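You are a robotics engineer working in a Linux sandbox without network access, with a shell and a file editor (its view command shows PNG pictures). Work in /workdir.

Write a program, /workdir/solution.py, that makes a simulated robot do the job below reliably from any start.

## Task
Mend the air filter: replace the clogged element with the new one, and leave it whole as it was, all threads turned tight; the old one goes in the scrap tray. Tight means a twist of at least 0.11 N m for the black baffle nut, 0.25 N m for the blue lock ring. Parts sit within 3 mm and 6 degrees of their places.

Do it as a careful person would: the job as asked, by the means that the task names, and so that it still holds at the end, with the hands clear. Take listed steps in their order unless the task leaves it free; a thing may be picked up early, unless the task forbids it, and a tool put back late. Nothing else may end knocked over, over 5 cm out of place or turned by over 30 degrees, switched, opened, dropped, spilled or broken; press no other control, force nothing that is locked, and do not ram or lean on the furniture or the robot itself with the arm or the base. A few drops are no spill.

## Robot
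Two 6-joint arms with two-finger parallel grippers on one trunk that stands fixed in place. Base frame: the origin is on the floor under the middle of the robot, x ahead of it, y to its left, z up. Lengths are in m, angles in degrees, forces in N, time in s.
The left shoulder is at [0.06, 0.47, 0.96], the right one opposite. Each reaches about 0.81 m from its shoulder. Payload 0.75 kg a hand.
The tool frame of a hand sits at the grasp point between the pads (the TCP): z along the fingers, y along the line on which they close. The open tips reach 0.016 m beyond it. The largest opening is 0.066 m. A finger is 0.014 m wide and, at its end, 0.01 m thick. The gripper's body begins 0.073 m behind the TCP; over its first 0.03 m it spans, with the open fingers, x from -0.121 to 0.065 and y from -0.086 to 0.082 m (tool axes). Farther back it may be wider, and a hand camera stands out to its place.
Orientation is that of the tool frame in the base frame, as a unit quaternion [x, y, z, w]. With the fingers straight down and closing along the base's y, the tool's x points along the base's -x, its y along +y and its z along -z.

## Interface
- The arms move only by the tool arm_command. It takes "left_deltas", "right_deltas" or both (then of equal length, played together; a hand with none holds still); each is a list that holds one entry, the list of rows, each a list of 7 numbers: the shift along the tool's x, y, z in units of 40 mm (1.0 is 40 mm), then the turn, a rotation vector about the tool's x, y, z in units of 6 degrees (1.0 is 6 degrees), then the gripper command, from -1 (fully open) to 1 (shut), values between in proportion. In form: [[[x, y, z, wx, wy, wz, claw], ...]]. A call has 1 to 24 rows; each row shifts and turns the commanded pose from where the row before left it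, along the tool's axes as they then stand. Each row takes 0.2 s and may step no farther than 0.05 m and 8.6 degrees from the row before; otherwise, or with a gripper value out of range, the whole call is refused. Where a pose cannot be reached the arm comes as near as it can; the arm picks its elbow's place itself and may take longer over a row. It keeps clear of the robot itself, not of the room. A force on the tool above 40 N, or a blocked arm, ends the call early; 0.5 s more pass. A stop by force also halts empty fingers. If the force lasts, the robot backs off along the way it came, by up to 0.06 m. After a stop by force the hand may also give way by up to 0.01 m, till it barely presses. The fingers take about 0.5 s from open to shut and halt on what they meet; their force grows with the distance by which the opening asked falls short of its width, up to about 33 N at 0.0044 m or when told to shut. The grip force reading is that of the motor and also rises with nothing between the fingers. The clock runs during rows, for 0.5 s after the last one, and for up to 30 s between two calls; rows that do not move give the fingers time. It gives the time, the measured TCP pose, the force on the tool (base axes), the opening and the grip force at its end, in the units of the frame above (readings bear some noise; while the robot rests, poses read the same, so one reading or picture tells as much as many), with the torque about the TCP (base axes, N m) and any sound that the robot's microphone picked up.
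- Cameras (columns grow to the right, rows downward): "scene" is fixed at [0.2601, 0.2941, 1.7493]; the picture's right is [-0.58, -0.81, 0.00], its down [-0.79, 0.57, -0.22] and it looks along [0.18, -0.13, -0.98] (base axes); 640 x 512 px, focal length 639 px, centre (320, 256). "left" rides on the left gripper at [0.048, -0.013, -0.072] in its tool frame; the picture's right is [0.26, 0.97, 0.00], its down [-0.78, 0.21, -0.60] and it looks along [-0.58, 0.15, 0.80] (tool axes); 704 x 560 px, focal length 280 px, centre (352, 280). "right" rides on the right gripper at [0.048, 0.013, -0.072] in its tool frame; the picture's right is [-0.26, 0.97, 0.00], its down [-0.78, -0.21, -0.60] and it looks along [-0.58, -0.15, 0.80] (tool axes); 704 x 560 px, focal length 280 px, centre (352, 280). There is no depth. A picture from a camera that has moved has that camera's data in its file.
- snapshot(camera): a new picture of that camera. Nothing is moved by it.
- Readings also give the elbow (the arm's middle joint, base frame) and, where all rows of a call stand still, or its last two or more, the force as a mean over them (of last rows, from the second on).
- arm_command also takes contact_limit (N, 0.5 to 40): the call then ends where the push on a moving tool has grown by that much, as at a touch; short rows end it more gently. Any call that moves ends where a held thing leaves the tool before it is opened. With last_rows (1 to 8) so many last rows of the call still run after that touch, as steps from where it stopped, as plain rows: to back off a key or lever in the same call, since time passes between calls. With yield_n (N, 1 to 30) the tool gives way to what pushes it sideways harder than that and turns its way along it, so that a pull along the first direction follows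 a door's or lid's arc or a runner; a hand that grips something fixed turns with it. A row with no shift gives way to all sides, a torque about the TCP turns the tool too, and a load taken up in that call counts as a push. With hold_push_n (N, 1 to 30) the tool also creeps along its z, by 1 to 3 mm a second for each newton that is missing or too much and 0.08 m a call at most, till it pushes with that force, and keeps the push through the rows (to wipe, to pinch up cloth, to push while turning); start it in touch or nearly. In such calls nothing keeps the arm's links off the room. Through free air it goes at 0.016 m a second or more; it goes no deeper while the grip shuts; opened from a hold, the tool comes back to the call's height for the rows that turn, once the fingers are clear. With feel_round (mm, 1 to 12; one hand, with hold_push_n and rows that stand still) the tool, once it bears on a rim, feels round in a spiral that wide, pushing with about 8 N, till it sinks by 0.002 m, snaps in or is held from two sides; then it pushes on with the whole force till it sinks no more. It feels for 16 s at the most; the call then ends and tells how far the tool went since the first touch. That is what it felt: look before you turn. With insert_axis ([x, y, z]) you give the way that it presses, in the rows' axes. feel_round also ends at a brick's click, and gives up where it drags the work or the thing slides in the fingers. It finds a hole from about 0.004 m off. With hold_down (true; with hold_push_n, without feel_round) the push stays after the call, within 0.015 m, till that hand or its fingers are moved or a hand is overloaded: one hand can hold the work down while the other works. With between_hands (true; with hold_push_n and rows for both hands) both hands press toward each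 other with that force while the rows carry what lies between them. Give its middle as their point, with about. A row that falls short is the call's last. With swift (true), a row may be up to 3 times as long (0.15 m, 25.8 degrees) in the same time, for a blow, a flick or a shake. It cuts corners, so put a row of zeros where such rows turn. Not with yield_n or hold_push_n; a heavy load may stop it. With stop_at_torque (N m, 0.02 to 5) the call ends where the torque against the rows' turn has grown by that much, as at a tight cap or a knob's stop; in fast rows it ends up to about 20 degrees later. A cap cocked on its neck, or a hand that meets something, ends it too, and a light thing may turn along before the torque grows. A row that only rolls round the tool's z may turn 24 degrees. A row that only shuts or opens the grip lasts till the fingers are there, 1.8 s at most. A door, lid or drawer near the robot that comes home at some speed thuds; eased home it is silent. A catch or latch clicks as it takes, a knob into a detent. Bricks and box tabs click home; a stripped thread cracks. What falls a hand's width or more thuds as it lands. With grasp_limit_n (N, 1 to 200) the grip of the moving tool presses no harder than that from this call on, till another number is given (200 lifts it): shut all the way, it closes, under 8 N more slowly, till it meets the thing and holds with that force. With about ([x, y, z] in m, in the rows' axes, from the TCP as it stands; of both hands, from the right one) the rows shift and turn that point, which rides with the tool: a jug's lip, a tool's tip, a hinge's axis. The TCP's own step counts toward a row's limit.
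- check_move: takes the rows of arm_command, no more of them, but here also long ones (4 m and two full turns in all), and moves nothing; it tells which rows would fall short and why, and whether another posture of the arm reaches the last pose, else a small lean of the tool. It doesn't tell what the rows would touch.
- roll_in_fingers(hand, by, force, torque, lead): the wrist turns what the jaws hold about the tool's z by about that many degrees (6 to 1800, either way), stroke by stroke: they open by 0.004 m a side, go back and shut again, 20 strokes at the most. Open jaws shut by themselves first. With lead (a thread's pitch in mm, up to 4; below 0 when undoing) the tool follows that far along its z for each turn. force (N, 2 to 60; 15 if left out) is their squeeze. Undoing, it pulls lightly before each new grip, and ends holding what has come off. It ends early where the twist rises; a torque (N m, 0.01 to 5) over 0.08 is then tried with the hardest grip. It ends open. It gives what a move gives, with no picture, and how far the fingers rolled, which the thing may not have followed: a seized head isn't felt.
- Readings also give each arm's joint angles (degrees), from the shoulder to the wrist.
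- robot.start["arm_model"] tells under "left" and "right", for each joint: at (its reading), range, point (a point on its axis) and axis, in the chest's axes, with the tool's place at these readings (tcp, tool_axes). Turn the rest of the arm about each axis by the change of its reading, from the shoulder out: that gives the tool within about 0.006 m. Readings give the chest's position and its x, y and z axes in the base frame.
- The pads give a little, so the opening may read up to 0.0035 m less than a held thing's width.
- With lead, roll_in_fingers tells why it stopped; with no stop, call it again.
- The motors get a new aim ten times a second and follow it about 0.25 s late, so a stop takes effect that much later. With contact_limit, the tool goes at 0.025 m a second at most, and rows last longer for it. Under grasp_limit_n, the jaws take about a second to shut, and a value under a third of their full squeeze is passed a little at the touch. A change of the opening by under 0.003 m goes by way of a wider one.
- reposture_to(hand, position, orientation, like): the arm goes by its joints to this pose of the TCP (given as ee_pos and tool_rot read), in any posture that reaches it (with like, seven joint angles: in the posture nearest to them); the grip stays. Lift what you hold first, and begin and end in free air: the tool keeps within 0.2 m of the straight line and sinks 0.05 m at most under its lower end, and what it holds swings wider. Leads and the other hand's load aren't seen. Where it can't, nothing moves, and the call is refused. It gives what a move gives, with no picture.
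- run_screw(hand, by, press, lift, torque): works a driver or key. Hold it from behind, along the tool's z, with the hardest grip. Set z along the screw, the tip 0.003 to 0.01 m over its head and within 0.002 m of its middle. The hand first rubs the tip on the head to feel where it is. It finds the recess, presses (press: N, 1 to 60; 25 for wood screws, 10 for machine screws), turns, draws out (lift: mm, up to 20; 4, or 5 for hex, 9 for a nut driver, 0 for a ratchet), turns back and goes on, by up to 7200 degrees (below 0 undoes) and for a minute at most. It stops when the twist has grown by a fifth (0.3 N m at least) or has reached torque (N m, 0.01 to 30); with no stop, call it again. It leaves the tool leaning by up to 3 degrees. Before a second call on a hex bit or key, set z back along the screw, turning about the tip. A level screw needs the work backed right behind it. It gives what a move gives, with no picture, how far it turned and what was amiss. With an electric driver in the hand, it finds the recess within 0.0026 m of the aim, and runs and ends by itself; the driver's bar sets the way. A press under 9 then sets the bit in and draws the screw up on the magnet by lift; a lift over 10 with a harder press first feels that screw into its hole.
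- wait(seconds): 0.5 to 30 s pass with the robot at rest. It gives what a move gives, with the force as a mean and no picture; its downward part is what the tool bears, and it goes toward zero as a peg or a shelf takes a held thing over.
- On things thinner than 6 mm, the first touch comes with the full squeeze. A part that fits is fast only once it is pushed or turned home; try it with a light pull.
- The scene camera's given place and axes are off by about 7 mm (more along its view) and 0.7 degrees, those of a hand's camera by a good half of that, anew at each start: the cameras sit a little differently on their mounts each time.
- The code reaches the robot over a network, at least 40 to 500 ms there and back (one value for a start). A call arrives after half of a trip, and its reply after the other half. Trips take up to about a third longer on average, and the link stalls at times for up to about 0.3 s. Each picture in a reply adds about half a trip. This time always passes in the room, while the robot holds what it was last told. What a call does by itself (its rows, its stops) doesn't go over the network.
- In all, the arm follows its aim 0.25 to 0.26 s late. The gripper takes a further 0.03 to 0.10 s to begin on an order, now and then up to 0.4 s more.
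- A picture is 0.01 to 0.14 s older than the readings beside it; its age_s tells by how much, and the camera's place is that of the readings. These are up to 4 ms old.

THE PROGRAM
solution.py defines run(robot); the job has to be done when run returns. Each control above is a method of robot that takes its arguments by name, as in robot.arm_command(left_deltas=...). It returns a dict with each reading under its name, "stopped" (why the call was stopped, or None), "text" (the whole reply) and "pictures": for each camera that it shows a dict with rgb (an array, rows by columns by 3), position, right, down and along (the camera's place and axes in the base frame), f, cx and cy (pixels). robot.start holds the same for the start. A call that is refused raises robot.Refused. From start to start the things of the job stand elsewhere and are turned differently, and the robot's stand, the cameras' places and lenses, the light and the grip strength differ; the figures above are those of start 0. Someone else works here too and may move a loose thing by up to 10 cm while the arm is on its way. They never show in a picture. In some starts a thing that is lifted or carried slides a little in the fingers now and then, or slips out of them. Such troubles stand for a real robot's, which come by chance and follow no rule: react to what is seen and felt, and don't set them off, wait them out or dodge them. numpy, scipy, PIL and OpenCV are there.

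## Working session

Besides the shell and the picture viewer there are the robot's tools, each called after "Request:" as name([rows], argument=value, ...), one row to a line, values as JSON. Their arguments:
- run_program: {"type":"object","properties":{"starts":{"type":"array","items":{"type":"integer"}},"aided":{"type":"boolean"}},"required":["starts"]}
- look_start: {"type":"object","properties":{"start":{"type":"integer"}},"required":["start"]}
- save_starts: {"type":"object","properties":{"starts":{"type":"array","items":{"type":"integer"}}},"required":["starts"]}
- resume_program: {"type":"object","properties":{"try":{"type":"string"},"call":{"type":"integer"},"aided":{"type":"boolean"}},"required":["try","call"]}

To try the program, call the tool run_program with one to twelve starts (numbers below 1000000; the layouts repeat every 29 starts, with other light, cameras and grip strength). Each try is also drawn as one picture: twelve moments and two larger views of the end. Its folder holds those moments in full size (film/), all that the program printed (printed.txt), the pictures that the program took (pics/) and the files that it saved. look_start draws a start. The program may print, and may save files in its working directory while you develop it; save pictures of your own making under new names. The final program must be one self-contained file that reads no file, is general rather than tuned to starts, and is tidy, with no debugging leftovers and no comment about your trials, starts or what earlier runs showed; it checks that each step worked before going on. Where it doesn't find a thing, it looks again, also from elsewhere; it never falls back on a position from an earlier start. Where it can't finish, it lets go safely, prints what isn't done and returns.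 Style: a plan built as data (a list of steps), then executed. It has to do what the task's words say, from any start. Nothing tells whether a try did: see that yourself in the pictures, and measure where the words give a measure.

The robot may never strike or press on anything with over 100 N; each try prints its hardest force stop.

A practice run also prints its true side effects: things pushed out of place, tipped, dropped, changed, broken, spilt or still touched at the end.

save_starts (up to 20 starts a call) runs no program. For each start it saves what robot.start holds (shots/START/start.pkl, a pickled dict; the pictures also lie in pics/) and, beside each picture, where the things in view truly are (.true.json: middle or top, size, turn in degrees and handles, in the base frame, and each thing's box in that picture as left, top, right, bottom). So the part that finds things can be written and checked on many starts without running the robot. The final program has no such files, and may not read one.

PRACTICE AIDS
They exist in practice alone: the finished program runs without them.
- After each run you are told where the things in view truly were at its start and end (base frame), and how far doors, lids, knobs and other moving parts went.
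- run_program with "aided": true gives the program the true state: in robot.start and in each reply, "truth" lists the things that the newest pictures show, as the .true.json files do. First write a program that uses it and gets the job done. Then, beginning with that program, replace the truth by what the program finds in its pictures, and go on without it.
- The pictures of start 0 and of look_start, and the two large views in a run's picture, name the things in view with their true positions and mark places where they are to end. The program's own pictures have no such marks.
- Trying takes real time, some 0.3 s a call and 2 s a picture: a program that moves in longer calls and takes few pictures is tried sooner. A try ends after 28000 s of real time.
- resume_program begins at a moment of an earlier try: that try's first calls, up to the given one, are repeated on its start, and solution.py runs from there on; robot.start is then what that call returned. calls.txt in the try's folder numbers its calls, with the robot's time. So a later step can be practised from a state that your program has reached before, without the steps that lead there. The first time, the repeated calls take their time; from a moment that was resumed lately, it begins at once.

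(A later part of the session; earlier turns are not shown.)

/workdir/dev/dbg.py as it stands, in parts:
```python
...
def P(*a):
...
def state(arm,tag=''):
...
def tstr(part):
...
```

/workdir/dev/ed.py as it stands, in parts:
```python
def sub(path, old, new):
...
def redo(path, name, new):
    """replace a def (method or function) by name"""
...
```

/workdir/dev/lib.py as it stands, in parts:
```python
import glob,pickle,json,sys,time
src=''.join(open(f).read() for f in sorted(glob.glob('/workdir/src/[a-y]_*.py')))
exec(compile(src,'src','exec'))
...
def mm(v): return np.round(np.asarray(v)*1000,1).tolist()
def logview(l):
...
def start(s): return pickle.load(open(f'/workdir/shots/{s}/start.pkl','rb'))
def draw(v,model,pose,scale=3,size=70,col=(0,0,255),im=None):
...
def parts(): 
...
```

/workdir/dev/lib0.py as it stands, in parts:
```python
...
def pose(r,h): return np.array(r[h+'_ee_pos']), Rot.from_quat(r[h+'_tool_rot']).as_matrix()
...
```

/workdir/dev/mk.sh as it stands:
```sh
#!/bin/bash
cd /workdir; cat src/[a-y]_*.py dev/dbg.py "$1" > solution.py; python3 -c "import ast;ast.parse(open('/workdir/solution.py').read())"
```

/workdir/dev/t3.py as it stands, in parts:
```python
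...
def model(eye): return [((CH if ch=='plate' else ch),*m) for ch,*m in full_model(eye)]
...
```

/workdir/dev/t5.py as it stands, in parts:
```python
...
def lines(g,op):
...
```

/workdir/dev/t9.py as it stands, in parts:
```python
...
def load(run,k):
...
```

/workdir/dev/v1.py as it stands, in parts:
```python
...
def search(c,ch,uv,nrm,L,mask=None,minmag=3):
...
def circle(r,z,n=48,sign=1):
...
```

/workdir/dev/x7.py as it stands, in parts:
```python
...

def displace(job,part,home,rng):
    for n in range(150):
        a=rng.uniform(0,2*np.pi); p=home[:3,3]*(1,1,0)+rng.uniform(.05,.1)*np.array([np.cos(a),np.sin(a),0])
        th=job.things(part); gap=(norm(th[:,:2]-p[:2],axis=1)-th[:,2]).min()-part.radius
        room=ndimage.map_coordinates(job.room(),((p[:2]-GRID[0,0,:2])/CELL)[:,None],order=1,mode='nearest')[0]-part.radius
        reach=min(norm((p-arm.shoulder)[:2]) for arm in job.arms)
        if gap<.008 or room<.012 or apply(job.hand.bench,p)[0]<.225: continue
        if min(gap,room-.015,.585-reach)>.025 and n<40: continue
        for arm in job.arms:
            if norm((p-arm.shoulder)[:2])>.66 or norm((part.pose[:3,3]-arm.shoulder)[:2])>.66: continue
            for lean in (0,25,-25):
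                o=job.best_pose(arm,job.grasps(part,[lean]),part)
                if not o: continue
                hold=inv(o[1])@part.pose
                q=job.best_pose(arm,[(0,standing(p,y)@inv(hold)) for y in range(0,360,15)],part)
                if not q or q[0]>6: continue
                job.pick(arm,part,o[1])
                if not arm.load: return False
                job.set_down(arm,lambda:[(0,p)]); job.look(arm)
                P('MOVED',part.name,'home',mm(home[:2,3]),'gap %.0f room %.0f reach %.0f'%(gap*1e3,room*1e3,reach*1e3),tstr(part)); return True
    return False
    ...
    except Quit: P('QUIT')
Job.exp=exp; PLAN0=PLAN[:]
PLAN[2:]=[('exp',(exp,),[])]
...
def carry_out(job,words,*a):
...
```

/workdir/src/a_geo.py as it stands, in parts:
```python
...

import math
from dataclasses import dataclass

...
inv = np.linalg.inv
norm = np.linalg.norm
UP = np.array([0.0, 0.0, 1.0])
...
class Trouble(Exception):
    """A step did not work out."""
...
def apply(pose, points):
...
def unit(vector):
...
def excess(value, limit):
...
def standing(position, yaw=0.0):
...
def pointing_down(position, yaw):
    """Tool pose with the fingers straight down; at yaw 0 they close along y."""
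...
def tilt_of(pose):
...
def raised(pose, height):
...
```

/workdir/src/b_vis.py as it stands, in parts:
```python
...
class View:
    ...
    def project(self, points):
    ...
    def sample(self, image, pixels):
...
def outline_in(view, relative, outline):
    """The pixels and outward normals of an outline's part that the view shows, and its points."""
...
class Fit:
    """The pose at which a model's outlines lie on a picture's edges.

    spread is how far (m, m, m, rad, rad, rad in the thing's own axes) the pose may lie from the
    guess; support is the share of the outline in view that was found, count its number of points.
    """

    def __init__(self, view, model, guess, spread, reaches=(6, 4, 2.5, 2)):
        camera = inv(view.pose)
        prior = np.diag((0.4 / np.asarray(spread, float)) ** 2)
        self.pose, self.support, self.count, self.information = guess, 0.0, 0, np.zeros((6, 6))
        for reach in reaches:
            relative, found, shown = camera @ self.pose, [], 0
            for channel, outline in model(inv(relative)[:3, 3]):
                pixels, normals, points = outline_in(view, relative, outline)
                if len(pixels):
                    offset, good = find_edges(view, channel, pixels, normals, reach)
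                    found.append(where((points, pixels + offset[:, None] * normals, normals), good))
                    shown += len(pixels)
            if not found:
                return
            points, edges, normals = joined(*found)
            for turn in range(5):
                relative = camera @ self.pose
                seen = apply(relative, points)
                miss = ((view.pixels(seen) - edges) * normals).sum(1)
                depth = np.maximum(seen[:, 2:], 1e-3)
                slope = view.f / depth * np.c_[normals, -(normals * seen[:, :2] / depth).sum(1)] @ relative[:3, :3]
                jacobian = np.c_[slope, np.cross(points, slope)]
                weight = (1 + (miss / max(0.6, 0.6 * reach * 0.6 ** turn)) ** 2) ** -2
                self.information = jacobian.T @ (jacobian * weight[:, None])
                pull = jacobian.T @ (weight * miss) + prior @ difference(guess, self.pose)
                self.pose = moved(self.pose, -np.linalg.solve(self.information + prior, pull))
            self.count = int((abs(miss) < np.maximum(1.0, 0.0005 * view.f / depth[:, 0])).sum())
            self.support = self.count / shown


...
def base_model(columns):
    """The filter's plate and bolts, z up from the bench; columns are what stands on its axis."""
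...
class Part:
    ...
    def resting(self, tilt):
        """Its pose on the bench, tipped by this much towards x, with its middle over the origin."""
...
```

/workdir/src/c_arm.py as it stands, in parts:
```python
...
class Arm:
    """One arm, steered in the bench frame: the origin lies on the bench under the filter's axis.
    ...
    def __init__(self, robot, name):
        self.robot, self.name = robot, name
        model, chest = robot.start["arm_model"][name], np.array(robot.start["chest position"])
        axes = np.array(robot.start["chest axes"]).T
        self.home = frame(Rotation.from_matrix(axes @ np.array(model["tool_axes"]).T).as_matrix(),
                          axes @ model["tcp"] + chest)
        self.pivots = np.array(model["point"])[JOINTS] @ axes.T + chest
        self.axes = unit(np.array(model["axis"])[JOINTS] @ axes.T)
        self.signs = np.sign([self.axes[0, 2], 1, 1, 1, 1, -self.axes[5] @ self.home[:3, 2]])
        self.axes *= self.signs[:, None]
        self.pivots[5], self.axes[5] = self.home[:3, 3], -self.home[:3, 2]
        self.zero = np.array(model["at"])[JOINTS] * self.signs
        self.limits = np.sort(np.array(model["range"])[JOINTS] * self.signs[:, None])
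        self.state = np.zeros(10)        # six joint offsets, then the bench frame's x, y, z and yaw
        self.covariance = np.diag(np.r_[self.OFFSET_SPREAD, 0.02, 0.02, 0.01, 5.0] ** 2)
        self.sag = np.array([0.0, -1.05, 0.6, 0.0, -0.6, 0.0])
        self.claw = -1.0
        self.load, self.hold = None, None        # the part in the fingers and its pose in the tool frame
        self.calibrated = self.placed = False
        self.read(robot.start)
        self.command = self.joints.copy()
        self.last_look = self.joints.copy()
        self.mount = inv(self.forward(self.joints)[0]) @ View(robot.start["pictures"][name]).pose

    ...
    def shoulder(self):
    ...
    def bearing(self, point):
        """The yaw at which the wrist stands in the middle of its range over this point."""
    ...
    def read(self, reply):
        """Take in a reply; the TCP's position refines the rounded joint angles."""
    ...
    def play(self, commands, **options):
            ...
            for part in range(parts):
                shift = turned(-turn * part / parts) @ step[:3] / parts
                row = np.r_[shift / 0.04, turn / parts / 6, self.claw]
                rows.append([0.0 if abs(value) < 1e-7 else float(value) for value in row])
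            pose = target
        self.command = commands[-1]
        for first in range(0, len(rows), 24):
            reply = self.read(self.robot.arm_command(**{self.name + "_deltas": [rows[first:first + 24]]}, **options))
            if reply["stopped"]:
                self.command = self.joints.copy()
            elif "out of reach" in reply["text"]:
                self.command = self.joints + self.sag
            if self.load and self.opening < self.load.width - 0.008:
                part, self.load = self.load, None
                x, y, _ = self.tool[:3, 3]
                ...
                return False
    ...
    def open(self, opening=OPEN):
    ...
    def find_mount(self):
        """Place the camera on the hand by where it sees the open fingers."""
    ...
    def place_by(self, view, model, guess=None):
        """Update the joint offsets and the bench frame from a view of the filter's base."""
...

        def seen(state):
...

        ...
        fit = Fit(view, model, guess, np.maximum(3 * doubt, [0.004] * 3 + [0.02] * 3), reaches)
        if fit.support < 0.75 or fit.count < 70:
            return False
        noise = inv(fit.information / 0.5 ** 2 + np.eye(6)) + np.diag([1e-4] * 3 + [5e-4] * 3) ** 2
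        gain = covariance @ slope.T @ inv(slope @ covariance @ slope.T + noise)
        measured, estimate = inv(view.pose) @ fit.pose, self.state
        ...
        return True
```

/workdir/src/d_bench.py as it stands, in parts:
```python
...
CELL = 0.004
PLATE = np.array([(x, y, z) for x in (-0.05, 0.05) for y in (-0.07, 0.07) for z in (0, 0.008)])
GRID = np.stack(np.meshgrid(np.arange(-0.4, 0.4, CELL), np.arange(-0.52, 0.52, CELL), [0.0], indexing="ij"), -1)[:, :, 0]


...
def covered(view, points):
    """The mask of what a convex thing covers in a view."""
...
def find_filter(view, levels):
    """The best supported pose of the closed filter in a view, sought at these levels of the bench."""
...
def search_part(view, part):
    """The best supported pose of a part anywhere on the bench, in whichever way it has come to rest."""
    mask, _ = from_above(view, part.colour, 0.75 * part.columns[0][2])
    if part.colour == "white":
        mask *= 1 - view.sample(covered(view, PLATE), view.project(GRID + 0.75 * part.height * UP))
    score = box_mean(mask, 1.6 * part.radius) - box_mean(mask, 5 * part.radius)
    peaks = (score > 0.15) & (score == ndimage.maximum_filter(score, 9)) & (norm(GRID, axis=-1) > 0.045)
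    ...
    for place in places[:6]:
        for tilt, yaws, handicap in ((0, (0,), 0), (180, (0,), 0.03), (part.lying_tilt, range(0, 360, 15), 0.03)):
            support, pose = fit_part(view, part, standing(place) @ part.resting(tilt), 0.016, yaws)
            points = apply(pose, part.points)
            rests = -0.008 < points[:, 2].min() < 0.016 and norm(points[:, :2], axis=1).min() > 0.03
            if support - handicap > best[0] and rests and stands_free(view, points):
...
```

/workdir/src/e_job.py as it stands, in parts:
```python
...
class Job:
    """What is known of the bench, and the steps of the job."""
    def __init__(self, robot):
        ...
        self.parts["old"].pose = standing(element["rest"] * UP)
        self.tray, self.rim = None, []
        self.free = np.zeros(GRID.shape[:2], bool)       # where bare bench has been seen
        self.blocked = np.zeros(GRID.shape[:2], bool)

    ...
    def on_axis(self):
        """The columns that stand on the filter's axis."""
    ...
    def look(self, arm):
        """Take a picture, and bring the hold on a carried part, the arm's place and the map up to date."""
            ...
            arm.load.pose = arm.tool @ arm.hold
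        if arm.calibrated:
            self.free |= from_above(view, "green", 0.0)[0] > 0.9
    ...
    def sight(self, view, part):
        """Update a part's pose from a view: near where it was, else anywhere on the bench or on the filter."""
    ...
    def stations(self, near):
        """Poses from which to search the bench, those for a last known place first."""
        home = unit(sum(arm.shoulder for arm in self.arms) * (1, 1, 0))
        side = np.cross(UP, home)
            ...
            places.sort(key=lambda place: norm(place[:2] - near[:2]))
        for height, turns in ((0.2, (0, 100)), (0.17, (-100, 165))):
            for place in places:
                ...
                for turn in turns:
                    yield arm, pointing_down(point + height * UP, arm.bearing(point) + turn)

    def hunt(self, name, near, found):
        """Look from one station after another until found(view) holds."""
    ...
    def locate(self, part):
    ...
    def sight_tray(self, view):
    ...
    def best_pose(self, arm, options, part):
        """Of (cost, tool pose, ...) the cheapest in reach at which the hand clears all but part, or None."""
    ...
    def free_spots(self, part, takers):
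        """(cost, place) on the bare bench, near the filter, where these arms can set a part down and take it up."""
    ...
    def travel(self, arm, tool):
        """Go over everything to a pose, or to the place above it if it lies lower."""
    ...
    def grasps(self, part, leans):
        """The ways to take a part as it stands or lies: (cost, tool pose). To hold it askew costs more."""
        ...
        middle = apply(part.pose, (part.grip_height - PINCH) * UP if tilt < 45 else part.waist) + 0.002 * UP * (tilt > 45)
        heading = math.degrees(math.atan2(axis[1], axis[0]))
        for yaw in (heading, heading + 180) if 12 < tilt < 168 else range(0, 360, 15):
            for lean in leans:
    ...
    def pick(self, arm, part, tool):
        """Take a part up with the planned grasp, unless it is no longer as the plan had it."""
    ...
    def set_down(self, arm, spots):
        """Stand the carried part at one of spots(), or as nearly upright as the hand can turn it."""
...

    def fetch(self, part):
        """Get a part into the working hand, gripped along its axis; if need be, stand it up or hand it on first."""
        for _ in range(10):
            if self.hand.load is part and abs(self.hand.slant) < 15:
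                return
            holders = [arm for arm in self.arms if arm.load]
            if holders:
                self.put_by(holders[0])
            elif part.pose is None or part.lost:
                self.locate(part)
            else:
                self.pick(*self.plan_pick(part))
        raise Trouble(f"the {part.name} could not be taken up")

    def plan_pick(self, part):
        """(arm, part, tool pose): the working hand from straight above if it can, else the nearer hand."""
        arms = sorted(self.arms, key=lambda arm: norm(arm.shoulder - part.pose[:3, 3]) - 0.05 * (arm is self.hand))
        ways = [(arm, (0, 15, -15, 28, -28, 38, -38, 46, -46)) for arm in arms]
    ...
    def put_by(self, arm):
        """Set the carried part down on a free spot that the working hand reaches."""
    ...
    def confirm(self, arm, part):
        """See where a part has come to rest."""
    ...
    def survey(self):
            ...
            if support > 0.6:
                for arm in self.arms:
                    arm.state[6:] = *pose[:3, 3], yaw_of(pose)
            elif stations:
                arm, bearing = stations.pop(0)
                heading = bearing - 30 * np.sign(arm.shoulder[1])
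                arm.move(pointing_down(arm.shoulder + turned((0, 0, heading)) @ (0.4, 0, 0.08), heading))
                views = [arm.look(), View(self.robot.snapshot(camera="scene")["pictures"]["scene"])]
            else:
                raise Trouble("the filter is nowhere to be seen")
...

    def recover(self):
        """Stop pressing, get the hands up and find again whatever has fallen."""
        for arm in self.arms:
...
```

```bash
cd /workdir; cat > dev/t11.py <<'EOF'
exec(open('/workdir/dev/lib.py').read())
rows=[]
for d in sorted(glob.glob('/workdir/runs/02[6-9]*')):
    if not glob.glob(d+'/log.pkl'): continue
    J={}
    for l in open(d+'/dbg.txt'):
        m=re.search(r'#(\d+) jump \[(.*)\]',l)
        if m and int(m[1])>9: J[int(m[1])]=norm(eval('['+m[2]+']'))
    J={i:j for i,j in J.items() if j>3.5}
    if not J: continue
    L=pickle.load(open(d+'/log.pkl','rb'))
    for i,j in J.items():
        if i>=len(L): continue
        v=logview(L[i]); model=base_model([(0.016, 0.05, 0.06), (0.004, 0.06, 0.104)])
        f=Fit(v,model,np.eye(4),[.004]*3+[.02]*3)
        shown=[len(outline_in(v,inv(v.pose),o)[0]) for c,o in model(v.pose[:3,3])]
        sd=np.sqrt(np.diag(inv(f.information/.25+np.eye(6))))
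        rows.append((j,d[-12:],i,f.count,f.support,shown,mm(L[i]['tool'][:3,3]),mm(sd[:3]),np.degrees(sd[3:]).round(2).tolist()))
for r in sorted(rows,reverse=True): print('%.1f %s #%d count %d sup %.2f'%r[:5],*r[5:])
EOF
python3 dev/t11.py
```

```text
13.9 029_start302 #98 count 83 sup 0.72 [67, 48] [-49.1, 249.7, 149.3] [1.0, 0.8, 1.7] [0.88, 0.6, 0.49]
7.4 027_start204 #49 count 99 sup 0.93 [61, 47] [99.1, -229.4, 139.5] [0.9, 2.2, 2.0] [0.44, 0.89, 0.23]
7.2 026_start204 #49 count 102 sup 0.94 [61, 48] [96.7, -228.6, 139.0] [0.9, 2.2, 2.0] [0.44, 0.98, 0.22]
7.2 027_start206 #57 count 75 sup 0.97 [55, 24] [26.9, -295.7, 198.7] [0.3, 4.2, 3.3] [2.85, 0.59, 0.24]
7.1 029_start307 #45 count 80 sup 1.00 [55, 26] [50.2, 265.4, 159.7] [0.4, 1.2, 1.9] [1.98, 0.56, 0.4]
6.5 029_start204 #53 count 89 sup 1.00 [57, 32] [77.9, -156.2, 154.6] [1.6, 0.8, 3.8] [1.49, 1.46, 0.61]
5.3 029_start307 #86 count 123 sup 0.98 [77, 48] [-115.8, -76.0, 137.3] [1.4, 0.2, 1.9] [0.45, 0.6, 0.15]
5.1 029_start300 #146 count 113 sup 0.95 [73, 48] [105.5, 78.9, 141.2] [0.1, 0.2, 0.8] [0.42, 0.44, 0.06]
4.8 026_start201 #56 count 127 sup 0.98 [81, 48] [-113.3, -78.6, 136.9] [0.4, 0.1, 0.4] [0.24, 0.23, 0.11]
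4.7 029_start200 #49 count 137 sup 0.99 [90, 48] [115.3, -53.3, 132.6] [0.1, 0.1, 0.2] [0.18, 0.18, 0.06]
4.6 029_start305 #147 count 145 sup 0.86 [103, 65] [-92.6, 132.7, 198.7] [0.3, 0.3, 0.5] [0.25, 0.31, 0.12]
4.6 029_start300 #145 count 87 sup 0.70 [78, 44] [203.5, 71.0, 54.8] [0.7, 0.5, 0.3] [0.2, 0.23, 0.34]
4.5 029_start305 #18 count 122 sup 0.95 [80, 46] [-90.8, 98.6, 186.3] [0.2, 0.2, 0.7] [0.37, 0.21, 0.1]
4.5 027_start206 #68 count 113 sup 0.97 [69, 48] [29.2, -306.4, 170.3] [0.6, 0.6, 1.3] [0.73, 0.38, 0.37]
4.3 027_start205 #156 count 101 sup 0.84 [72, 48] [-136.9, 144.3, 145.8] [1.2, 0.2, 1.6] [0.43, 0.47, 0.13]
4.1 029_start305 #44 count 72 sup 0.96 [51, 24] [-69.7, 233.5, 161.6] [0.9, 3.0, 2.5] [2.94, 1.18, 0.96]
4.0 029_start309 #172 count 69 sup 0.87 [54, 24] [-96.6, -99.9, 54.3] [2.3, 0.6, 2.3] [0.49, 1.03, 0.36]
4.0 029_start309 #101 count 92 sup 0.98 [57, 36] [-79.4, -229.5, 145.2] [1.9, 1.6, 2.9] [0.99, 0.85, 0.69]
3.8 029_start211 #49 count 100 sup 0.95 [61, 42] [-66.0, -147.8, 137.9] [0.2, 1.4, 2.1] [0.51, 1.23, 0.08]
3.8 029_start305 #109 count 107 sup 0.89 [71, 48] [-86.3, 105.4, 141.2] [1.1, 0.3, 2.0] [0.73, 0.67, 0.23]
3.7 029_start300 #18 count 129 sup 1.00 [81, 48] [-8.8, 142.8, 189.4] [0.1, 0.8, 1.8] [0.58, 0.7, 0.06]
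3.7 026_start206 #56 count 105 sup 0.95 [63, 48] [-123.5, -135.0, 64.1] [1.4, 0.6, 1.1] [0.54, 0.32, 0.23]
3.7 029_start302 #49 count 144 sup 0.94 [90, 66] [89.9, -23.6, 137.3] [0.1, 0.1, 0.5] [0.45, 0.15, 0.04]
3.5 027_start205 #160 count 159 sup 0.95 [105, 62] [-4.6, 1.7, 149.6] [0.0, 0.0, 0.2] [0.23, 0.48, 0.04]
```

```bash
cd /workdir; cat > dev/t12.py <<'EOF'
import re,glob,numpy as np
R=[]
for d in sorted(glob.glob('/workdir/runs/02[4-9]*')):
    try: lines=open(d+'/dbg.txt').read().split('\n')
    except: continue
    for a,b in zip(lines,lines[1:]):
        m=re.search(r'#(\d+) hold .* at \[(\S+), (\S+), (\S+)\] tilt (\S+)  TRUE \[(\S+), (\S+)\] foot (\S+) tilt (\S+)',a); j=re.search(r'#(\d+) jump \[(.*)\]',b)
        if m and j and m[1]==j[1] and float(m[9])<6:
            v=np.array(eval('['+j[2]+']')); p=np.array([float(m[k]) for k in (2,3,4)]); t=np.array([float(m[k]) for k in (6,7,8)])
            R.append((np.linalg.norm(v),d[-12:],m[1],'r %.0f/%.0f'%(np.hypot(*p[:2]),np.hypot(*(p+v)[:2])),'true r %.0f'%np.hypot(*t[:2]),'dz before %.1f after %.1f'%(p[2]-t[2],p[2]+v[2]-t[2]),'dxy %.1f %.1f'%(np.hypot(*(p-t)[:2]),np.hypot(*(p+v-t)[:2]))))
for r in sorted(R,reverse=True)[:30]: print('%.1f'%r[0],*r[1:])
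EOF
python3 dev/t12.py
cat > dev/t13.py <<'EOF'
exec(open('/workdir/dev/lib.py').read())
rows=[]
for d in sorted(glob.glob('/workdir/runs/026*'))+sorted(glob.glob('/workdir/runs/029*'))[:4]:
    L=pickle.load(open(d+'/log.pkl','rb'))
    for i,l in enumerate(L):
        v=logview(l); cols=[(0.016, 0.05, 0.06), (0.004, 0.06, 0.104)]
        job=parts() if not rows else job
        for k,n in (('bowl','blue lock ring'),('nut','black baffle nut'),('new','new element'),('old','clogged element')):
            t=l['truth'].get(n)
            if t and l['F'] is not None and norm(np.array(t['centre'][:2])-l['F'])<.01 and l['load']!=job.parts[k].name:
                z=t['foot_top_z'][0]-.74; cols+=[(r+.002,a+z,b+z+.003) for r,a,b in job.parts[k].columns]
        f=Fit(v,base_model(cols),np.eye(4),[.004]*3+[.02]*3)
        rows.append((d[-12:],i,l['tag'],f.count,f.support,norm(l['tool'][:2,3]),l['tool'][2,3]))
pickle.dump(rows,open('/tmp/rows.pkl','wb'))
A=np.array([r[3:] for r in rows]); old=(A[:,1]>=.75)&(A[:,0]>=70); new=old&(A[:,0]*(3-2/np.maximum(A[:,1],.01))>=60)
for name,s in (('axis',A[:,2]<.02),('near',(A[:,2]>=.02)&(A[:,2]<.12)),('mid',(A[:,2]>=.12)&(A[:,2]<.2)),('far',A[:,2]>=.2)):
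    print(name,s.sum(),'old',old[s].sum(),'new',new[s].sum(),'support pct',np.percentile(A[s&old,1],[1,5,25,50]),'count',np.percentile(A[s&old,0],[1,5,25,50]))
EOF
python3 dev/t13.py
```

```text
13.9 029_start302 98 r 244/255 true r 245 dz before 4.4 after 8.8 dxy 1.1 12.2
7.1 029_start307 45 r 266/270 true r 266 dz before 0.8 after 5.9 dxy 1.1 4.1
6.5 029_start204 53 r 173/177 true r 178 dz before 0.7 after -0.5 dxy 7.5 1.3
4.5 029_start305 18 r 135/132 true r 134 dz before -0.8 after -0.6 dxy 6.4 3.5
4.1 029_start305 44 r 245/243 true r 246 dz before 0.6 after -1.1 dxy 5.3 3.2
4.0 024_start127 38 r 147/147 true r 147 dz before 0.4 after 1.6 dxy 3.7 0.6
4.0 029_start309 172 r 141/138 true r 141 dz before 1.6 after -1.5 dxy 0.2 2.5
4.0 024_start123 18 r 127/127 true r 127 dz before 1.8 after 1.4 dxy 4.2 0.4
3.7 029_start300 18 r 142/142 true r 142 dz before 1.8 after 3.7 dxy 3.0 0.3
3.5 027_start205 160 r 2/5 true r 5 dz before -2.7 after -0.3 dxy 2.8 1.3
3.5 024_start126 37 r 148/147 true r 147 dz before -0.8 after 0.1 dxy 3.4 0.0
3.4 029_start204 75 r 142/139 true r 142 dz before -2.1 after 0.3 dxy 0.9 2.8
3.1 026_start201 44 r 219/221 true r 219 dz before -0.1 after 2.5 dxy 1.3 1.5
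3.1 026_start206 19 r 148/149 true r 149 dz before 1.0 after 1.5 dxy 3.2 0.2
3.0 029_start309 180 r 139/142 true r 141 dz before -0.7 after 0.7 dxy 2.5 0.7
3.0 029_start302 18 r 128/128 true r 129 dz before 2.3 after 2.3 dxy 2.5 0.6
2.8 024_start131 18 r 135/134 true r 135 dz before 0.4 after 1.4 dxy 1.2 1.6
2.7 029_start204 37 r 129/126 true r 127 dz before -0.6 after 0.5 dxy 2.5 0.1
2.7 029_start307 136 r 226/226 true r 225 dz before 0.1 after -2.5 dxy 1.2 0.5
2.7 024_start132 18 r 150/151 true r 151 dz before 0.4 after 2.7 dxy 1.3 0.7
2.7 024_start133 44 r 258/258 true r 258 dz before 1.0 after 1.0 dxy 3.5 1.0
2.7 029_start200 52 r 134/133 true r 134 dz before 0.2 after -2.3 dxy 0.2 1.0
2.5 026_start204 55 r 144/143 true r 143 dz before -1.7 after -0.7 dxy 2.6 0.9
2.5 026_start205 18 r 150/150 true r 150 dz before 1.8 after 1.8 dxy 5.0 2.5
2.5 029_start300 98 r 150/152 true r 151 dz before 0.3 after 2.3 dxy 1.4 1.8
2.4 025_start127 38 r 147/146 true r 147 dz before 0.0 after 1.2 dxy 1.6 1.4
2.3 029_start303 179 r 146/145 true r 145 dz before 2.4 after 2.2 dxy 2.2 0.2
2.3 024_start123 53 r 133/136 true r 136 dz before 0.6 after 0.3 dxy 2.9 0.8
2.3 029_start300 53 r 172/174 true r 174 dz before 1.3 after 2.2 dxy 1.9 0.8
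2.3 024_start129 18 r 133/134 true r 133 dz before 1.6 after 0.2 dxy 3.0 1.2
axis 941 old 941 new 941 support pct [0.94 0.96 0.98 0.99] count [ 92. 108. 152. 182.]
near 76 old 65 new 63 support pct [0.77 0.95 0.99 0.99] count [ 71.64  83.4  142.   196.  ]
mid 571 old 372 new 356 support pct [0.8  0.86 0.94 0.97] count [ 70.71  74.55  96.   107.  ]
far 302 old 77 new 77 support pct [0.88 0.91 0.97 0.98] count [ 70.   79.4  90.  114. ]
```

```bash
cd /workdir; cp -r src /tmp/src_029; python3 - <<'EOF'
exec(open('dev/ed.py').read())
# plate fit: gate on found against missing points, and trust partial views less
sub(C,'''        if fit.support < 0.75 or fit.count < 70:
            return False
        noise = inv(fit.information / 0.5 ** 2 + np.eye(6)) + np.diag([1e-4] * 3 + [5e-4] * 3) ** 2
''','''        if fit.count < 70 or fit.support < 0.75 or fit.count - 2 * fit.missing < 60:
            return False
        scatter = 0.5 * max(1.0, 130 / fit.count) ** 2       # in pixels; a partial view counts for less
        noise = inv(fit.information / scatter ** 2 + np.eye(6)) + np.diag([1e-4] * 3 + [5e-4] * 3) ** 2
''')
sub(B,'''    guess; support is the share of the outline in view that was found, count its number of points.
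''','''    guess. Of the outline's points in view, count were found and missing were not; support is the share found.
''')
sub(B,'''        self.pose, self.support, self.count, self.information = guess, 0.0, 0, np.zeros((6, 6))
''','''        self.pose, self.information = guess, np.zeros((6, 6))
        self.support, self.count, self.missing = 0.0, 0, 0
''')
sub(B,'''            self.support = self.count / shown
''','''            self.support, self.missing = self.count / shown, shown - self.count
''')
sub(C,'''        self.calibrated = self.placed = False
''','''        self.calibrated = self.placed = self.halted = False
''')
sub(C,'''            if reply["stopped"]:
                raise Trouble(f"the {self.name} arm was stopped''','''            if reply["stopped"]:
                self.halted = True
                raise Trouble(f"the {self.name} arm was stopped''')
redo(E,'calibrate','''
    def over_plate(self, arm, turn=0):
        """A pose from which this hand's camera sees the whole of the filter's plate."""
        place = unit(arm.shoulder * (1, 1, 0)) * max(0.02, norm(arm.shoulder[:2]) - 0.5) + 0.2 * UP
        return pointing_down(place, arm.bearing(place) + turn)

    def calibrate(self, arm):
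        """Learn where the camera sits on the hand and where the hand is against the filter's plate."""
        good, mounted = 0, False
        for turn in (0, 60, -60, 30, -30, 110, -110) if arm is self.hand else (0, 40, -40, 20, -20, 0):
            self.travel(arm, self.over_plate(arm, turn))
            mounted = mounted or arm.find_mount()
            if mounted and not arm.calibrated:
                view = arm.look()
                support, pose = find_filter(view, (-0.02, 0.0, 0.02))
                arm.calibrated = support > 0.6 and arm.place_by(view, base_model(self.on_axis()), pose)
            if arm.calibrated:
                view = self.look(arm)
                good += arm.placed
                self.sight_tray(view)
                if good > 1 or self.parts["new"].pose is None:
                    self.sight(view, self.parts["new"])
            if good == 3:
                return
        if not good:
            raise Trouble(f"the {arm.name} hand's camera does not make out the filter's plate")
''')
sub(E,'''        for arm in self.arms:
            if arm.load and arm is not self.hand:
                self.put_by(arm)
        for part in self.parts.values():
            if part.lost:
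''','''        for arm in self.arms:
            if arm.halted and arm.calibrated:
                self.regain_place(arm)
            if arm.load and arm is not self.hand:
                self.put_by(arm)
        for part in self.parts.values():
            if part.lost:
''')
sub(E,'''    def recover(self):
''','''    def regain_place(self, arm):
        """A hand that has met something may not be where it is thought to be: check it against the plate."""
        arm.halted = False
        arm.covariance[:6, :6] += 0.7 ** 2 * np.eye(6)
        for turn in (50, -50, 0):
            self.travel(arm, self.over_plate(arm, turn))
            self.look(arm)

    def recover(self):
''')
# nut: prefer upright, wider window from afar, settle before planning
sub(D,'''        for tilt, yaws, handicap in ((0, (0,), 0), (180, (0,), 0.03), (part.lying_tilt, range(0, 360, 15), 0.03)):
''','''        leeway = 0.008 + 0.025 * norm(place - view.pose[:3, 3])
        for tilt, yaws, handicap in ((0, (0,), 0), (180, (0,), 0.15), (part.lying_tilt, range(0, 360, 15), 0.03)):
''')
sub(D,'''rests = -0.008 < points[:, 2].min() < 0.016 and''','''rests = abs(points[:, 2].min() - 0.003) < leeway and''')
sub(E,'''        heading = math.degrees(math.atan2(axis[1], axis[0]))
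        for yaw in (heading''','''        middle[2] = max(middle[2], 0.0125)
        heading = math.degrees(math.atan2(axis[1], axis[0]))
        for yaw in (heading''')
sub(E,'''        arms = sorted(self.arms, key=lambda arm: norm(arm.shoulder - part.pose[:3, 3]) - 0.05''','''        part.pose = raised(part.pose, excess(0.0, apply(part.pose, part.points)[:, 2].min()))
        arms = sorted(self.arms, key=lambda arm: norm(arm.shoulder - part.pose[:3, 3]) - 0.05''')
EOF
cat > dev/t14.py <<'EOF'
import sys,collections
code=open('/workdir/dev/lib.py').read()
if sys.argv[1]=='old': code=code.replace('/workdir/src/','/tmp/src_029/')
exec(code)
cv2.setNumThreads(1)
job=parts(); N={'nut':'black baffle nut','new':'new element','bowl':'blue lock ring'}; out={}
for d in sorted(glob.glob('/workdir/runs/029*')):
    L=pickle.load(open(d+'/log.pkl','rb'))
    for i,l in enumerate(L):
        if i<40 or (i%3 and (d[-3:],i) not in (('211',90),('211',91),('305',149),('305',150))) or l['load']: continue
        v=logview(l)
        for k in ('nut','new'):
            s,pose=search_part(v,job.parts[k]); t=l['truth'].get(N[k])
            if s<.62: r='none' 
            elif not t: r='unlisted'
            elif norm(np.array(t['centre'][:2])-l['F']-apply(pose,job.parts[k].waist)[:2])>.015: r='wrong place'
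            elif abs(tilt_of(pose)-t['tilt'])>30 and not (k=='new' and abs(180-tilt_of(pose)-t['tilt'])<30): r='wrong tilt'
            else: r='ok'
            out[d[-3:],i,k]=r
            if r not in('ok','none'): print(d[-3:],i,k,r,'%.2f'%s,mm(pose[:3,3]),'%.0f'%tilt_of(pose),t and mm(np.array(t['centre'][:2])-l['F']),flush=True)
print(sys.argv[1],collections.Counter((k[2],r) for k,r in out.items()))
EOF
export OMP_NUM_THREADS=1 OPENBLAS_NUM_THREADS=1; (timeout 560 python3 dev/t14.py old > /tmp/old.txt 2>&1 &  timeout 560 python3 dev/t14.py new > /tmp/new.txt 2>&1; wait); cat /tmp/old.txt /tmp/new.txt
```

```text
305 149 nut wrong tilt 0.67 [110.1, 169.2, 10.2] 180 [107.0, 171.0]
305 153 nut wrong tilt 0.65 [108.3, 169.4, 11.2] 180 [107.0, 171.0]
307 87 nut wrong place 0.67 [147.3, 82.1, -2.0] 1 [-82.0, 264.0]
old Counter({('new', 'ok'): 127, ('nut', 'none'): 125, ('new', 'none'): 124, ('nut', 'ok'): 123, ('nut', 'wrong tilt'): 2, ('nut', 'wrong place'): 1})
307 87 nut wrong place 0.67 [147.3, 82.1, -2.0] 1 [-82.0, 264.0]
new Counter({('new', 'ok'): 127, ('nut', 'ok'): 126, ('nut', 'none'): 124, ('new', 'none'): 124, ('nut', 'wrong place'): 1})
```

```bash
cd /workdir; cat > dev/t15.py <<'EOF'
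exec(open('/workdir/dev/lib.py').read())
job=parts(); L=pickle.load(open('runs/029_start307/log.pkl','rb')); v=logview(L[87]); s,pose=search_part(v,job.parts['nut'])
a=draw(v,nut_model,pose,scale=4,size=50); im=v.rgb[:,:,::-1].copy(); cv2.circle(im,tuple(v.project(pose[:3,3]).astype(int).tolist()),22,(0,0,255),1)
cv2.imwrite('/tmp/m.png',np.hstack([a,cv2.resize(im,(503,400))]))
EOF
python3 dev/t15.py; grep -n "#8[5-9] \|#9[0-2] " runs/029_start307/dbg.txt | cut -c1-170
```

```text
152:672/384   #85 sight new element True [-112.6, -76.9, 2.2] tilt 0.5  TRUE [-112.0, -76.0] foot 0 tilt 0 yaw -13.0
153:685/389   #86 jump [-3.0, -3.5, -2.7]
154:685/389   #86 sight new element True [-113.7, -76.6, 3.6] tilt 0.4  TRUE [-112.0, -76.0] foot 0 tilt 0 yaw -13.0
155:689/392   #87 sight new element True [-121.2, 21.5, 2.0] tilt 0.6  TRUE [-120.0, 22.0] foot 0 tilt 0 yaw -13.0
157:697/396   #88 sight new element True [-120.9, 21.6, 2.2] tilt 0.3  TRUE [-120.0, 22.0] foot 0 tilt 0 yaw -13.0
158:701/399   #89 sight new element True [-120.4, 21.6, 1.1] tilt 0.4  TRUE [-120.0, 22.0] foot 0 tilt 0 yaw -13.0
159:704/401   #90 sight new element True [-120.1, 21.7, 0.8] tilt 0.3  TRUE [-120.0, 22.0] foot 0 tilt 0 yaw -13.0
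161:708/404   #91 hold [-0.2, 0.2, 29.8] -0.2 s 0.98 at [-120.1, 22.6, 29.1] tilt 0.1  TRUE [-121.0, 22.0] foot 30 tilt 0 yaw -13.0
165:716/407   #92 hold [0.1, 0.1, 28.7] 0.2 s 0.93 at [58.9, 133.2, 125.7] tilt 0.6  TRUE [60.0, 133.0] foot 124 tilt 1 yaw -103.0
```

View /tmp/m.png

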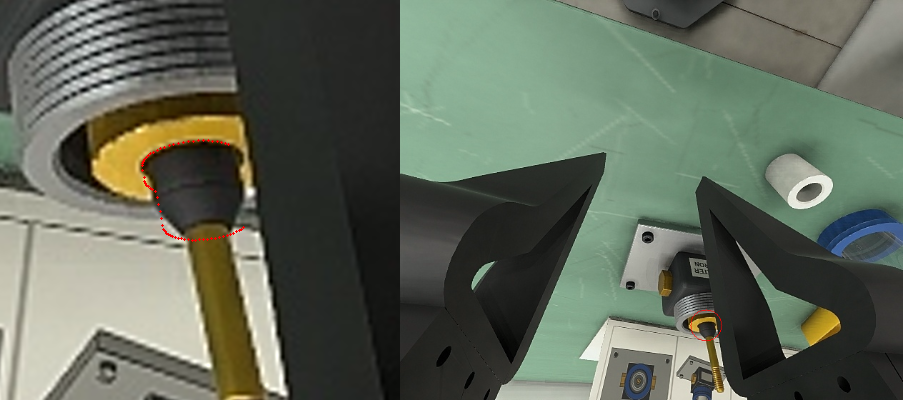

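```bash
cd /workdir; python3 - <<'EOF'
exec(open('dev/ed.py').read())
sub(D,'''GRID = np.stack(np.meshgrid(np.arange(-0.4, 0.4, CELL), np.arange(-0.52, 0.52, CELL), [0.0], indexing="ij"), -1)[:, :, 0]
''','''SPIGOT = np.concatenate([circle(0.012, z, 12)[0] for z in (0.045, 0.07)])
LOOKALIKES = {"white": PLATE, "black": SPIGOT}       # what, of the filter itself, has a loose part's colour
GRID = np.array([[(x, y, 0.0) for y in np.arange(-0.52, 0.52, CELL)] for x in np.arange(-0.4, 0.4, CELL)])
''')
sub(D,'''    if part.colour == "white":
        mask *= 1 - view.sample(covered(view, PLATE), view.project(GRID + 0.75 * part.height * UP))
''','''    if part.colour in LOOKALIKES:
        mask *= 1 - view.sample(covered(view, LOOKALIKES[part.colour]), view.project(GRID + part.waist))
''')
redo(E,'fetch','''
    def fetch(self, part):
        """Get a part into the working hand, gripped along its axis; if need be, stand it up or hand it on first."""
        for _ in range(12):
            if self.hand.load is part and abs(self.hand.slant) < 15:
                return
            holders = [arm for arm in self.arms if arm.load]
            if holders:
                self.put_by(holders[0])
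            elif part.pose is None or part.lost:
                self.locate(part)
            else:
                self.take_up(part)
        raise Trouble(f"the {part.name} could not be taken up")
''')
redo(E,'plan_pick','''
    def take_up(self, part):
        """With the working hand from straight above if it can, else with the nearer hand, else look for it anew."""
        part.pose = raised(part.pose, excess(0.0, apply(part.pose, part.points)[:, 2].min()))
        arms = sorted(self.arms, key=lambda arm: norm(arm.shoulder - part.pose[:3, 3]) - 0.05 * (arm is self.hand))
        ways = [(arm, (0, 15, -15, 28, -28, 38, -38, 46, -46)) for arm in arms]
        for arm, leans in [(self.hand, [0])] * (tilt_of(part.pose) < 12) + ways:
            option = self.best_pose(arm, self.grasps(part, leans), part)
            if option is not None:
                return self.pick(arm, part, option[1])
        print(f"Neither hand can reach the {part.name} where it is seen.")
        part.lost = True
''')
sub(E,'''        """Poses from which to search the bench, those for a last known place first."""
''','''        """Poses from which to search the bench, those for a last known place first; they vary from search to search."""
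        skew = next(self.skews)
''')
sub(E,'''arm.bearing(point) + turn)

    def hunt''','''arm.bearing(point) + turn + skew)

    def hunt''')
sub(E,'''(0.17, (-100, 165))''','''(0.17, (-100, 150))''')
sub(E,'''        self.tray, self.rim = None, []
''','''        self.tray, self.rim = None, []
        self.skews = itertools.cycle((0, 20, -20))
''')
sub(A,'''import math
''','''import itertools
import math
''')
EOF
grep -n "plan_pick" dev/*.py src/*.py | grep -v solution_028 | cut -c1-120; python3 - <<'EOF'
import pickle
s=pickle.load(open('/workdir/shots/0/start.pkl','rb')); print(s['arm_model']['left']['range'])
EOF
```

```text
dev/t9.py:25:            try: arm,_,tool=job.plan_pick(part); leans+=tilt_of(tool)<179
[[-175.0, 175.0], [-104.0, 70.0], [0.0, 0.0], [2.0, 178.0], [-175.0, 175.0], [-105.0, 126.0], [-175.0, 175.0]]
```

```bash
cd /workdir; python3 - <<'EOF'
exec(open('dev/ed.py').read())
sub(E,'''(0.17, (-100, 150))''','''(0.17, (-100, 145))''')
s=open('dev/x7.py').read(); head=s[:s.index('def displace')]; tail=s[s.index('Job.exp=exp'):]
open('dev/x8.py','w').write(head+'''
def lay(job,part,tilts,want):
    arm=job.hand
    ways=[w for w in job.grasps(part,(46,-46,40,-40)) if want(w[0]*10)]
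    o=job.best_pose(arm,[(0,w[1]) for w in ways],part); job.pick(arm,part,o[1]); assert arm.load
    opts=[]
    for c,spot in job.free_spots(part,{arm}):
        for t in tilts:
            for y in range(0,360,15):
                r=standing(spot,y)@part.resting(np.sign(arm.slant)*t); opts.append((c,r@inv(arm.hold),r))
    q=job.best_pose(arm,opts,part); keep=job.plan_place; job.plan_place=lambda *a:q
    job.set_down(arm,lambda:None); del job.plan_place
    job.confirm(arm,part); P('LAID',tstr(part))
def exp(job):
    for step in PLAN0[2:6]: assert carry_out(job,*step)
    part=job.parts['nut']
    try:
        lay(job,part,(92,),lambda s:True)
        lay(job,part,(180,),lambda s:s>130)
        job.travel(job.hand,pointing_down(.17*UP,job.hand.bearing((0,0)))); part.pose=standing(part.pose[:3,3]*(1,1,0)); part.lost=True
        fetch(job,part)
        # a wrong estimate that ends in a force stop
        job.hand.state[:6]+=[1.2,.9,.6,0,0,0]; keep=Arm.place_by; Arm.place_by=lambda *a:False
        try: job.put_by(job.hand); P('NO STOP')
        except Trouble as e: P('HARNESS',e)
        Arm.place_by=keep
        carry_out(job,'recover',(Job.recover,),[]); fetch(job,part); job.put_by(job.hand)
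        for step in PLAN0[6:-1]: assert carry_out(job,*step)
    except Quit: P('QUIT')
'''+tail)
EOF
dev/mk.sh dev/x8.py
```

```text
(no output)
```

Request:
run_program(starts=[211,302,305], aided=true)

```text
start 211: the program ran to its end; ended at 411 s after 206 calls; force stops 0; side effects: none; picture: runs/030_start211/film.png
truly, at the start (base frame, m): yellow swirl ring middle [0.415, 0.08, 0.796], turned -90.0 degrees; new element middle [0.354, -0.076, 0.755], turned -37.0 degrees; clear filter bowl middle [0.415, 0.08, 0.831], turned -90.0 degrees; black baffle nut middle [0.415, 0.08, 0.836], turned -90.0 degrees; blue lock ring middle [0.415, 0.08, 0.797], turned -90.0 degrees; clogged element middle [0.415, 0.08, 0.814], turned -90.0 degrees; filter scrap top [0.331, 0.371, 0.744], turned -89.0 degrees; scrap tray middle [0.331, 0.371, 0.754], turned -89.0 degrees; leaflet middle [0.631, 0.037, 0.873], turned -72.0 degrees
truly, at the end (base frame, m): new element middle [0.354, -0.076, 0.755], turned -37.0 degrees; black baffle nut middle [0.456, 0.308, 0.747], turned 166.0 degrees; clogged element middle [0.415, 0.08, 0.814], turned -90.0 degrees; scrap tray middle [0.331, 0.371, 0.754], turned -89.0 degrees; green abrasive flap middle [0.381, -0.494, 0.766], turned 0.0 degrees; blue abrasive flap middle [0.445, -0.494, 0.766], turned 0.0 degrees; blue abrasive flap middle [0.381, -0.54, 0.766], turned 0.0 degrees; red abrasive flap middle [0.445, -0.54, 0.766], turned 0.0 degrees; red abrasive flap middle [0.509, -0.494, 0.766], turned 0.0 degrees; red abrasive flap middle [0.381, -0.586, 0.766], turned 0.0 degrees; leaflet middle [0.631, 0.037, 0.873], turned -72.0 degrees; cream flap holder middle [0.445, -0.54, 0.747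], turned -90.0 degrees; green abrasive flap middle [0.445, -0.586, 0.766], turned 0.0 degrees; blue abrasive flap middle [0.509, -0.54, 0.766], turned 0.0 degrees; green abrasive flap middle [0.509, -0.586, 0.766], turned 0.0 degrees
Trying to set the bowl and its ring aside: the bowl slipped out of the fingers.
The filter is mended and the clogged element is in the scrap tray.

start 302: the program crashed; ended at 397 s after 224 calls; force stops 0; side effects: filter baffle is still touched; picture: runs/030_start302/film.png
truly, at the start (base frame, m): yellow swirl ring middle [0.315, 0.08, 0.796], turned -90.0 degrees; new element middle [0.407, 0.06, 0.755], turned 43.0 degrees; clear filter bowl middle [0.315, 0.08, 0.831], turned -90.0 degrees; black baffle nut middle [0.315, 0.08, 0.836], turned -90.0 degrees; blue lock ring middle [0.315, 0.08, 0.797], turned -90.0 degrees; clogged element middle [0.315, 0.08, 0.814], turned -90.0 degrees; filter scrap top [0.376, 0.272, 0.744], turned -70.0 degrees; scrap tray middle [0.376, 0.272, 0.754], turned -70.0 degrees; leaflet middle [0.642, -0.049, 0.873], turned -108.0 degrees
truly, at the end (base frame, m): yellow swirl ring middle [0.315, 0.08, 0.796], turned -90.0 degrees; new element middle [0.407, 0.06, 0.755], turned 43.0 degrees; clear filter bowl middle [0.437, 0.127, 0.779], turned -75.0 degrees; black baffle nut middle [0.495, 0.331, 0.782], turned 9.0 degrees; blue lock ring middle [0.436, 0.127, 0.748], turned -25.0 degrees; clogged element middle [0.315, 0.08, 0.814], turned -90.0 degrees; filter scrap top [0.376, 0.272, 0.744], turned -70.0 degrees; scrap tray middle [0.376, 0.272, 0.754], turned -70.0 degrees; blue abrasive flap middle [0.345, -0.494, 0.766], turned 0.0 degrees; red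 abrasive flap middle [0.409, -0.494, 0.766], turned 0.0 degrees; green abrasive flap middle [0.281, -0.494, 0.766], turned 0.0 degrees; red abrasive flap middle [0.345, -0.54, 0.766], turned 0.0 degrees; blue abrasive flap middle [0.409, -0.54, 0.766], turned 0.0 degrees; blue abrasive flap middle [0.281, -0.54, 0.766], turned 0.0 degrees; cream flap holder middle [0.345, -0.54, 0.747], turned -90.0 degrees; green abrasive flap middle [0.345, -0.586, 0.766], turned 0.0 degrees
Traceback (most recent call last):
  File "solution.py", line 1580, in run
    try: _run(Spy(robot))
         ~~~~^^^^^^^^^^^^
  File "solution.py", line 1469, in run
    if not carry_out(job, *step):
           ~~~~~~~~~^^^^^^^^^^^^
  File "solution.py", line 1651, in carry_out
    try: a[0][0](job)
         ~~~~~~~^^^^^
  File "solution.py", line 1554, in g
    try: return getattr(job,f.__name__)(*a)
                ~~~~~~~~~~~~~~~~~~~~~~~^^^^
  File "solution.py", line 1635, in exp
    lay(job,part,(180,),lambda s:s>130)
    ~~~^^^^^^^^^^^^^^^^^^^^^^^^^^^^^^^^
  File "solution.py", line 1628, in lay
    job.set_down(arm,lambda:None); del job.plan_place
    ~~~~~~~~~~~~^^^^^^^^^^^^^^^^^
  File "solution.py", line 1134, in set_down
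    _, tool, resting = self.plan_place(arm, spots())
    ^^^^^^^^^^^^^^^^
TypeError: cannot unpack non-iterable NoneType object

start 305: the program crashed; ended at 380 s after 184 calls; force stops 0; side effects: filter baffle is still touched; picture: runs/030_start305/film.png
truly, at the start (base frame, m): yellow swirl ring middle [0.415, 0.08, 0.796], turned -90.0 degrees; new element middle [0.453, 0.252, 0.755], turned 78.0 degrees; clear filter bowl middle [0.415, 0.08, 0.831], turned -90.0 degrees; black baffle nut middle [0.415, 0.08, 0.836], turned -90.0 degrees; blue lock ring middle [0.415, 0.08, 0.797], turned -90.0 degrees; clogged element middle [0.415, 0.08, 0.814], turned -90.0 degrees; filter scrap top [0.345, 0.321, 0.744], turned -118.0 degrees; scrap tray middle [0.345, 0.321, 0.754], turned -118.0 degrees; leaflet middle [0.647, 0.088, 0.873], turned -82.0 degrees
truly, at the end (base frame, m): yellow swirl ring middle [0.415, 0.08, 0.796], turned -90.0 degrees; new element middle [0.453, 0.252, 0.755], turned 78.0 degrees; clear filter bowl middle [0.327, 0.184, 0.779], turned -30.0 degrees; black baffle nut middle [0.494, 0.365, 0.78], turned 142.0 degrees; blue lock ring middle [0.326, 0.184, 0.748], turned 81.0 degrees; clogged element middle [0.415, 0.08, 0.814], turned -90.0 degrees; filter scrap top [0.345, 0.321, 0.744], turned -118.0 degrees; scrap tray middle [0.345, 0.321, 0.754], turned -118.0 degrees; green abrasive flap middle [0.381, -0.494, 0.766], turned 0.0 degrees; blue abrasive flap middle [0.445, -0.494, 0.766], turned 0.0 degrees; blue abrasive flap middle [0.381, -0.54, 0.766], turned 0.0 degrees; red abrasive flap middle [0.445, -0.54, 0.766], turned 0.0 degrees; red abrasive flap middle [0.509, -0.494, 0.766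], turned 0.0 degrees; red abrasive flap middle [0.381, -0.586, 0.766], turned 0.0 degrees; cream flap holder middle [0.445, -0.54, 0.747], turned -90.0 degrees; green abrasive flap middle [0.445, -0.586, 0.766], turned 0.0 degrees
Traceback (most recent call last):
  File "solution.py", line 1580, in run
    try: _run(Spy(robot))
         ~~~~^^^^^^^^^^^^
  File "solution.py", line 1469, in run
    if not carry_out(job, *step):
           ~~~~~~~~~^^^^^^^^^^^^
  File "solution.py", line 1651, in carry_out
    try: a[0][0](job)
         ~~~~~~~^^^^^
  File "solution.py", line 1554, in g
    try: return getattr(job,f.__name__)(*a)
                ~~~~~~~~~~~~~~~~~~~~~~~^^^^
  File "solution.py", line 1634, in exp
    lay(job,part,(92,),lambda s:True)
    ~~~^^^^^^^^^^^^^^^^^^^^^^^^^^^^^^
  File "solution.py", line 1628, in lay
    job.set_down(arm,lambda:None); del job.plan_place
    ~~~~~~~~~~~~^^^^^^^^^^^^^^^^^
  File "solution.py", line 1134, in set_down
    _, tool, resting = self.plan_place(arm, spots())
    ^^^^^^^^^^^^^^^^
TypeError: cannot unpack non-iterable NoneType object
```

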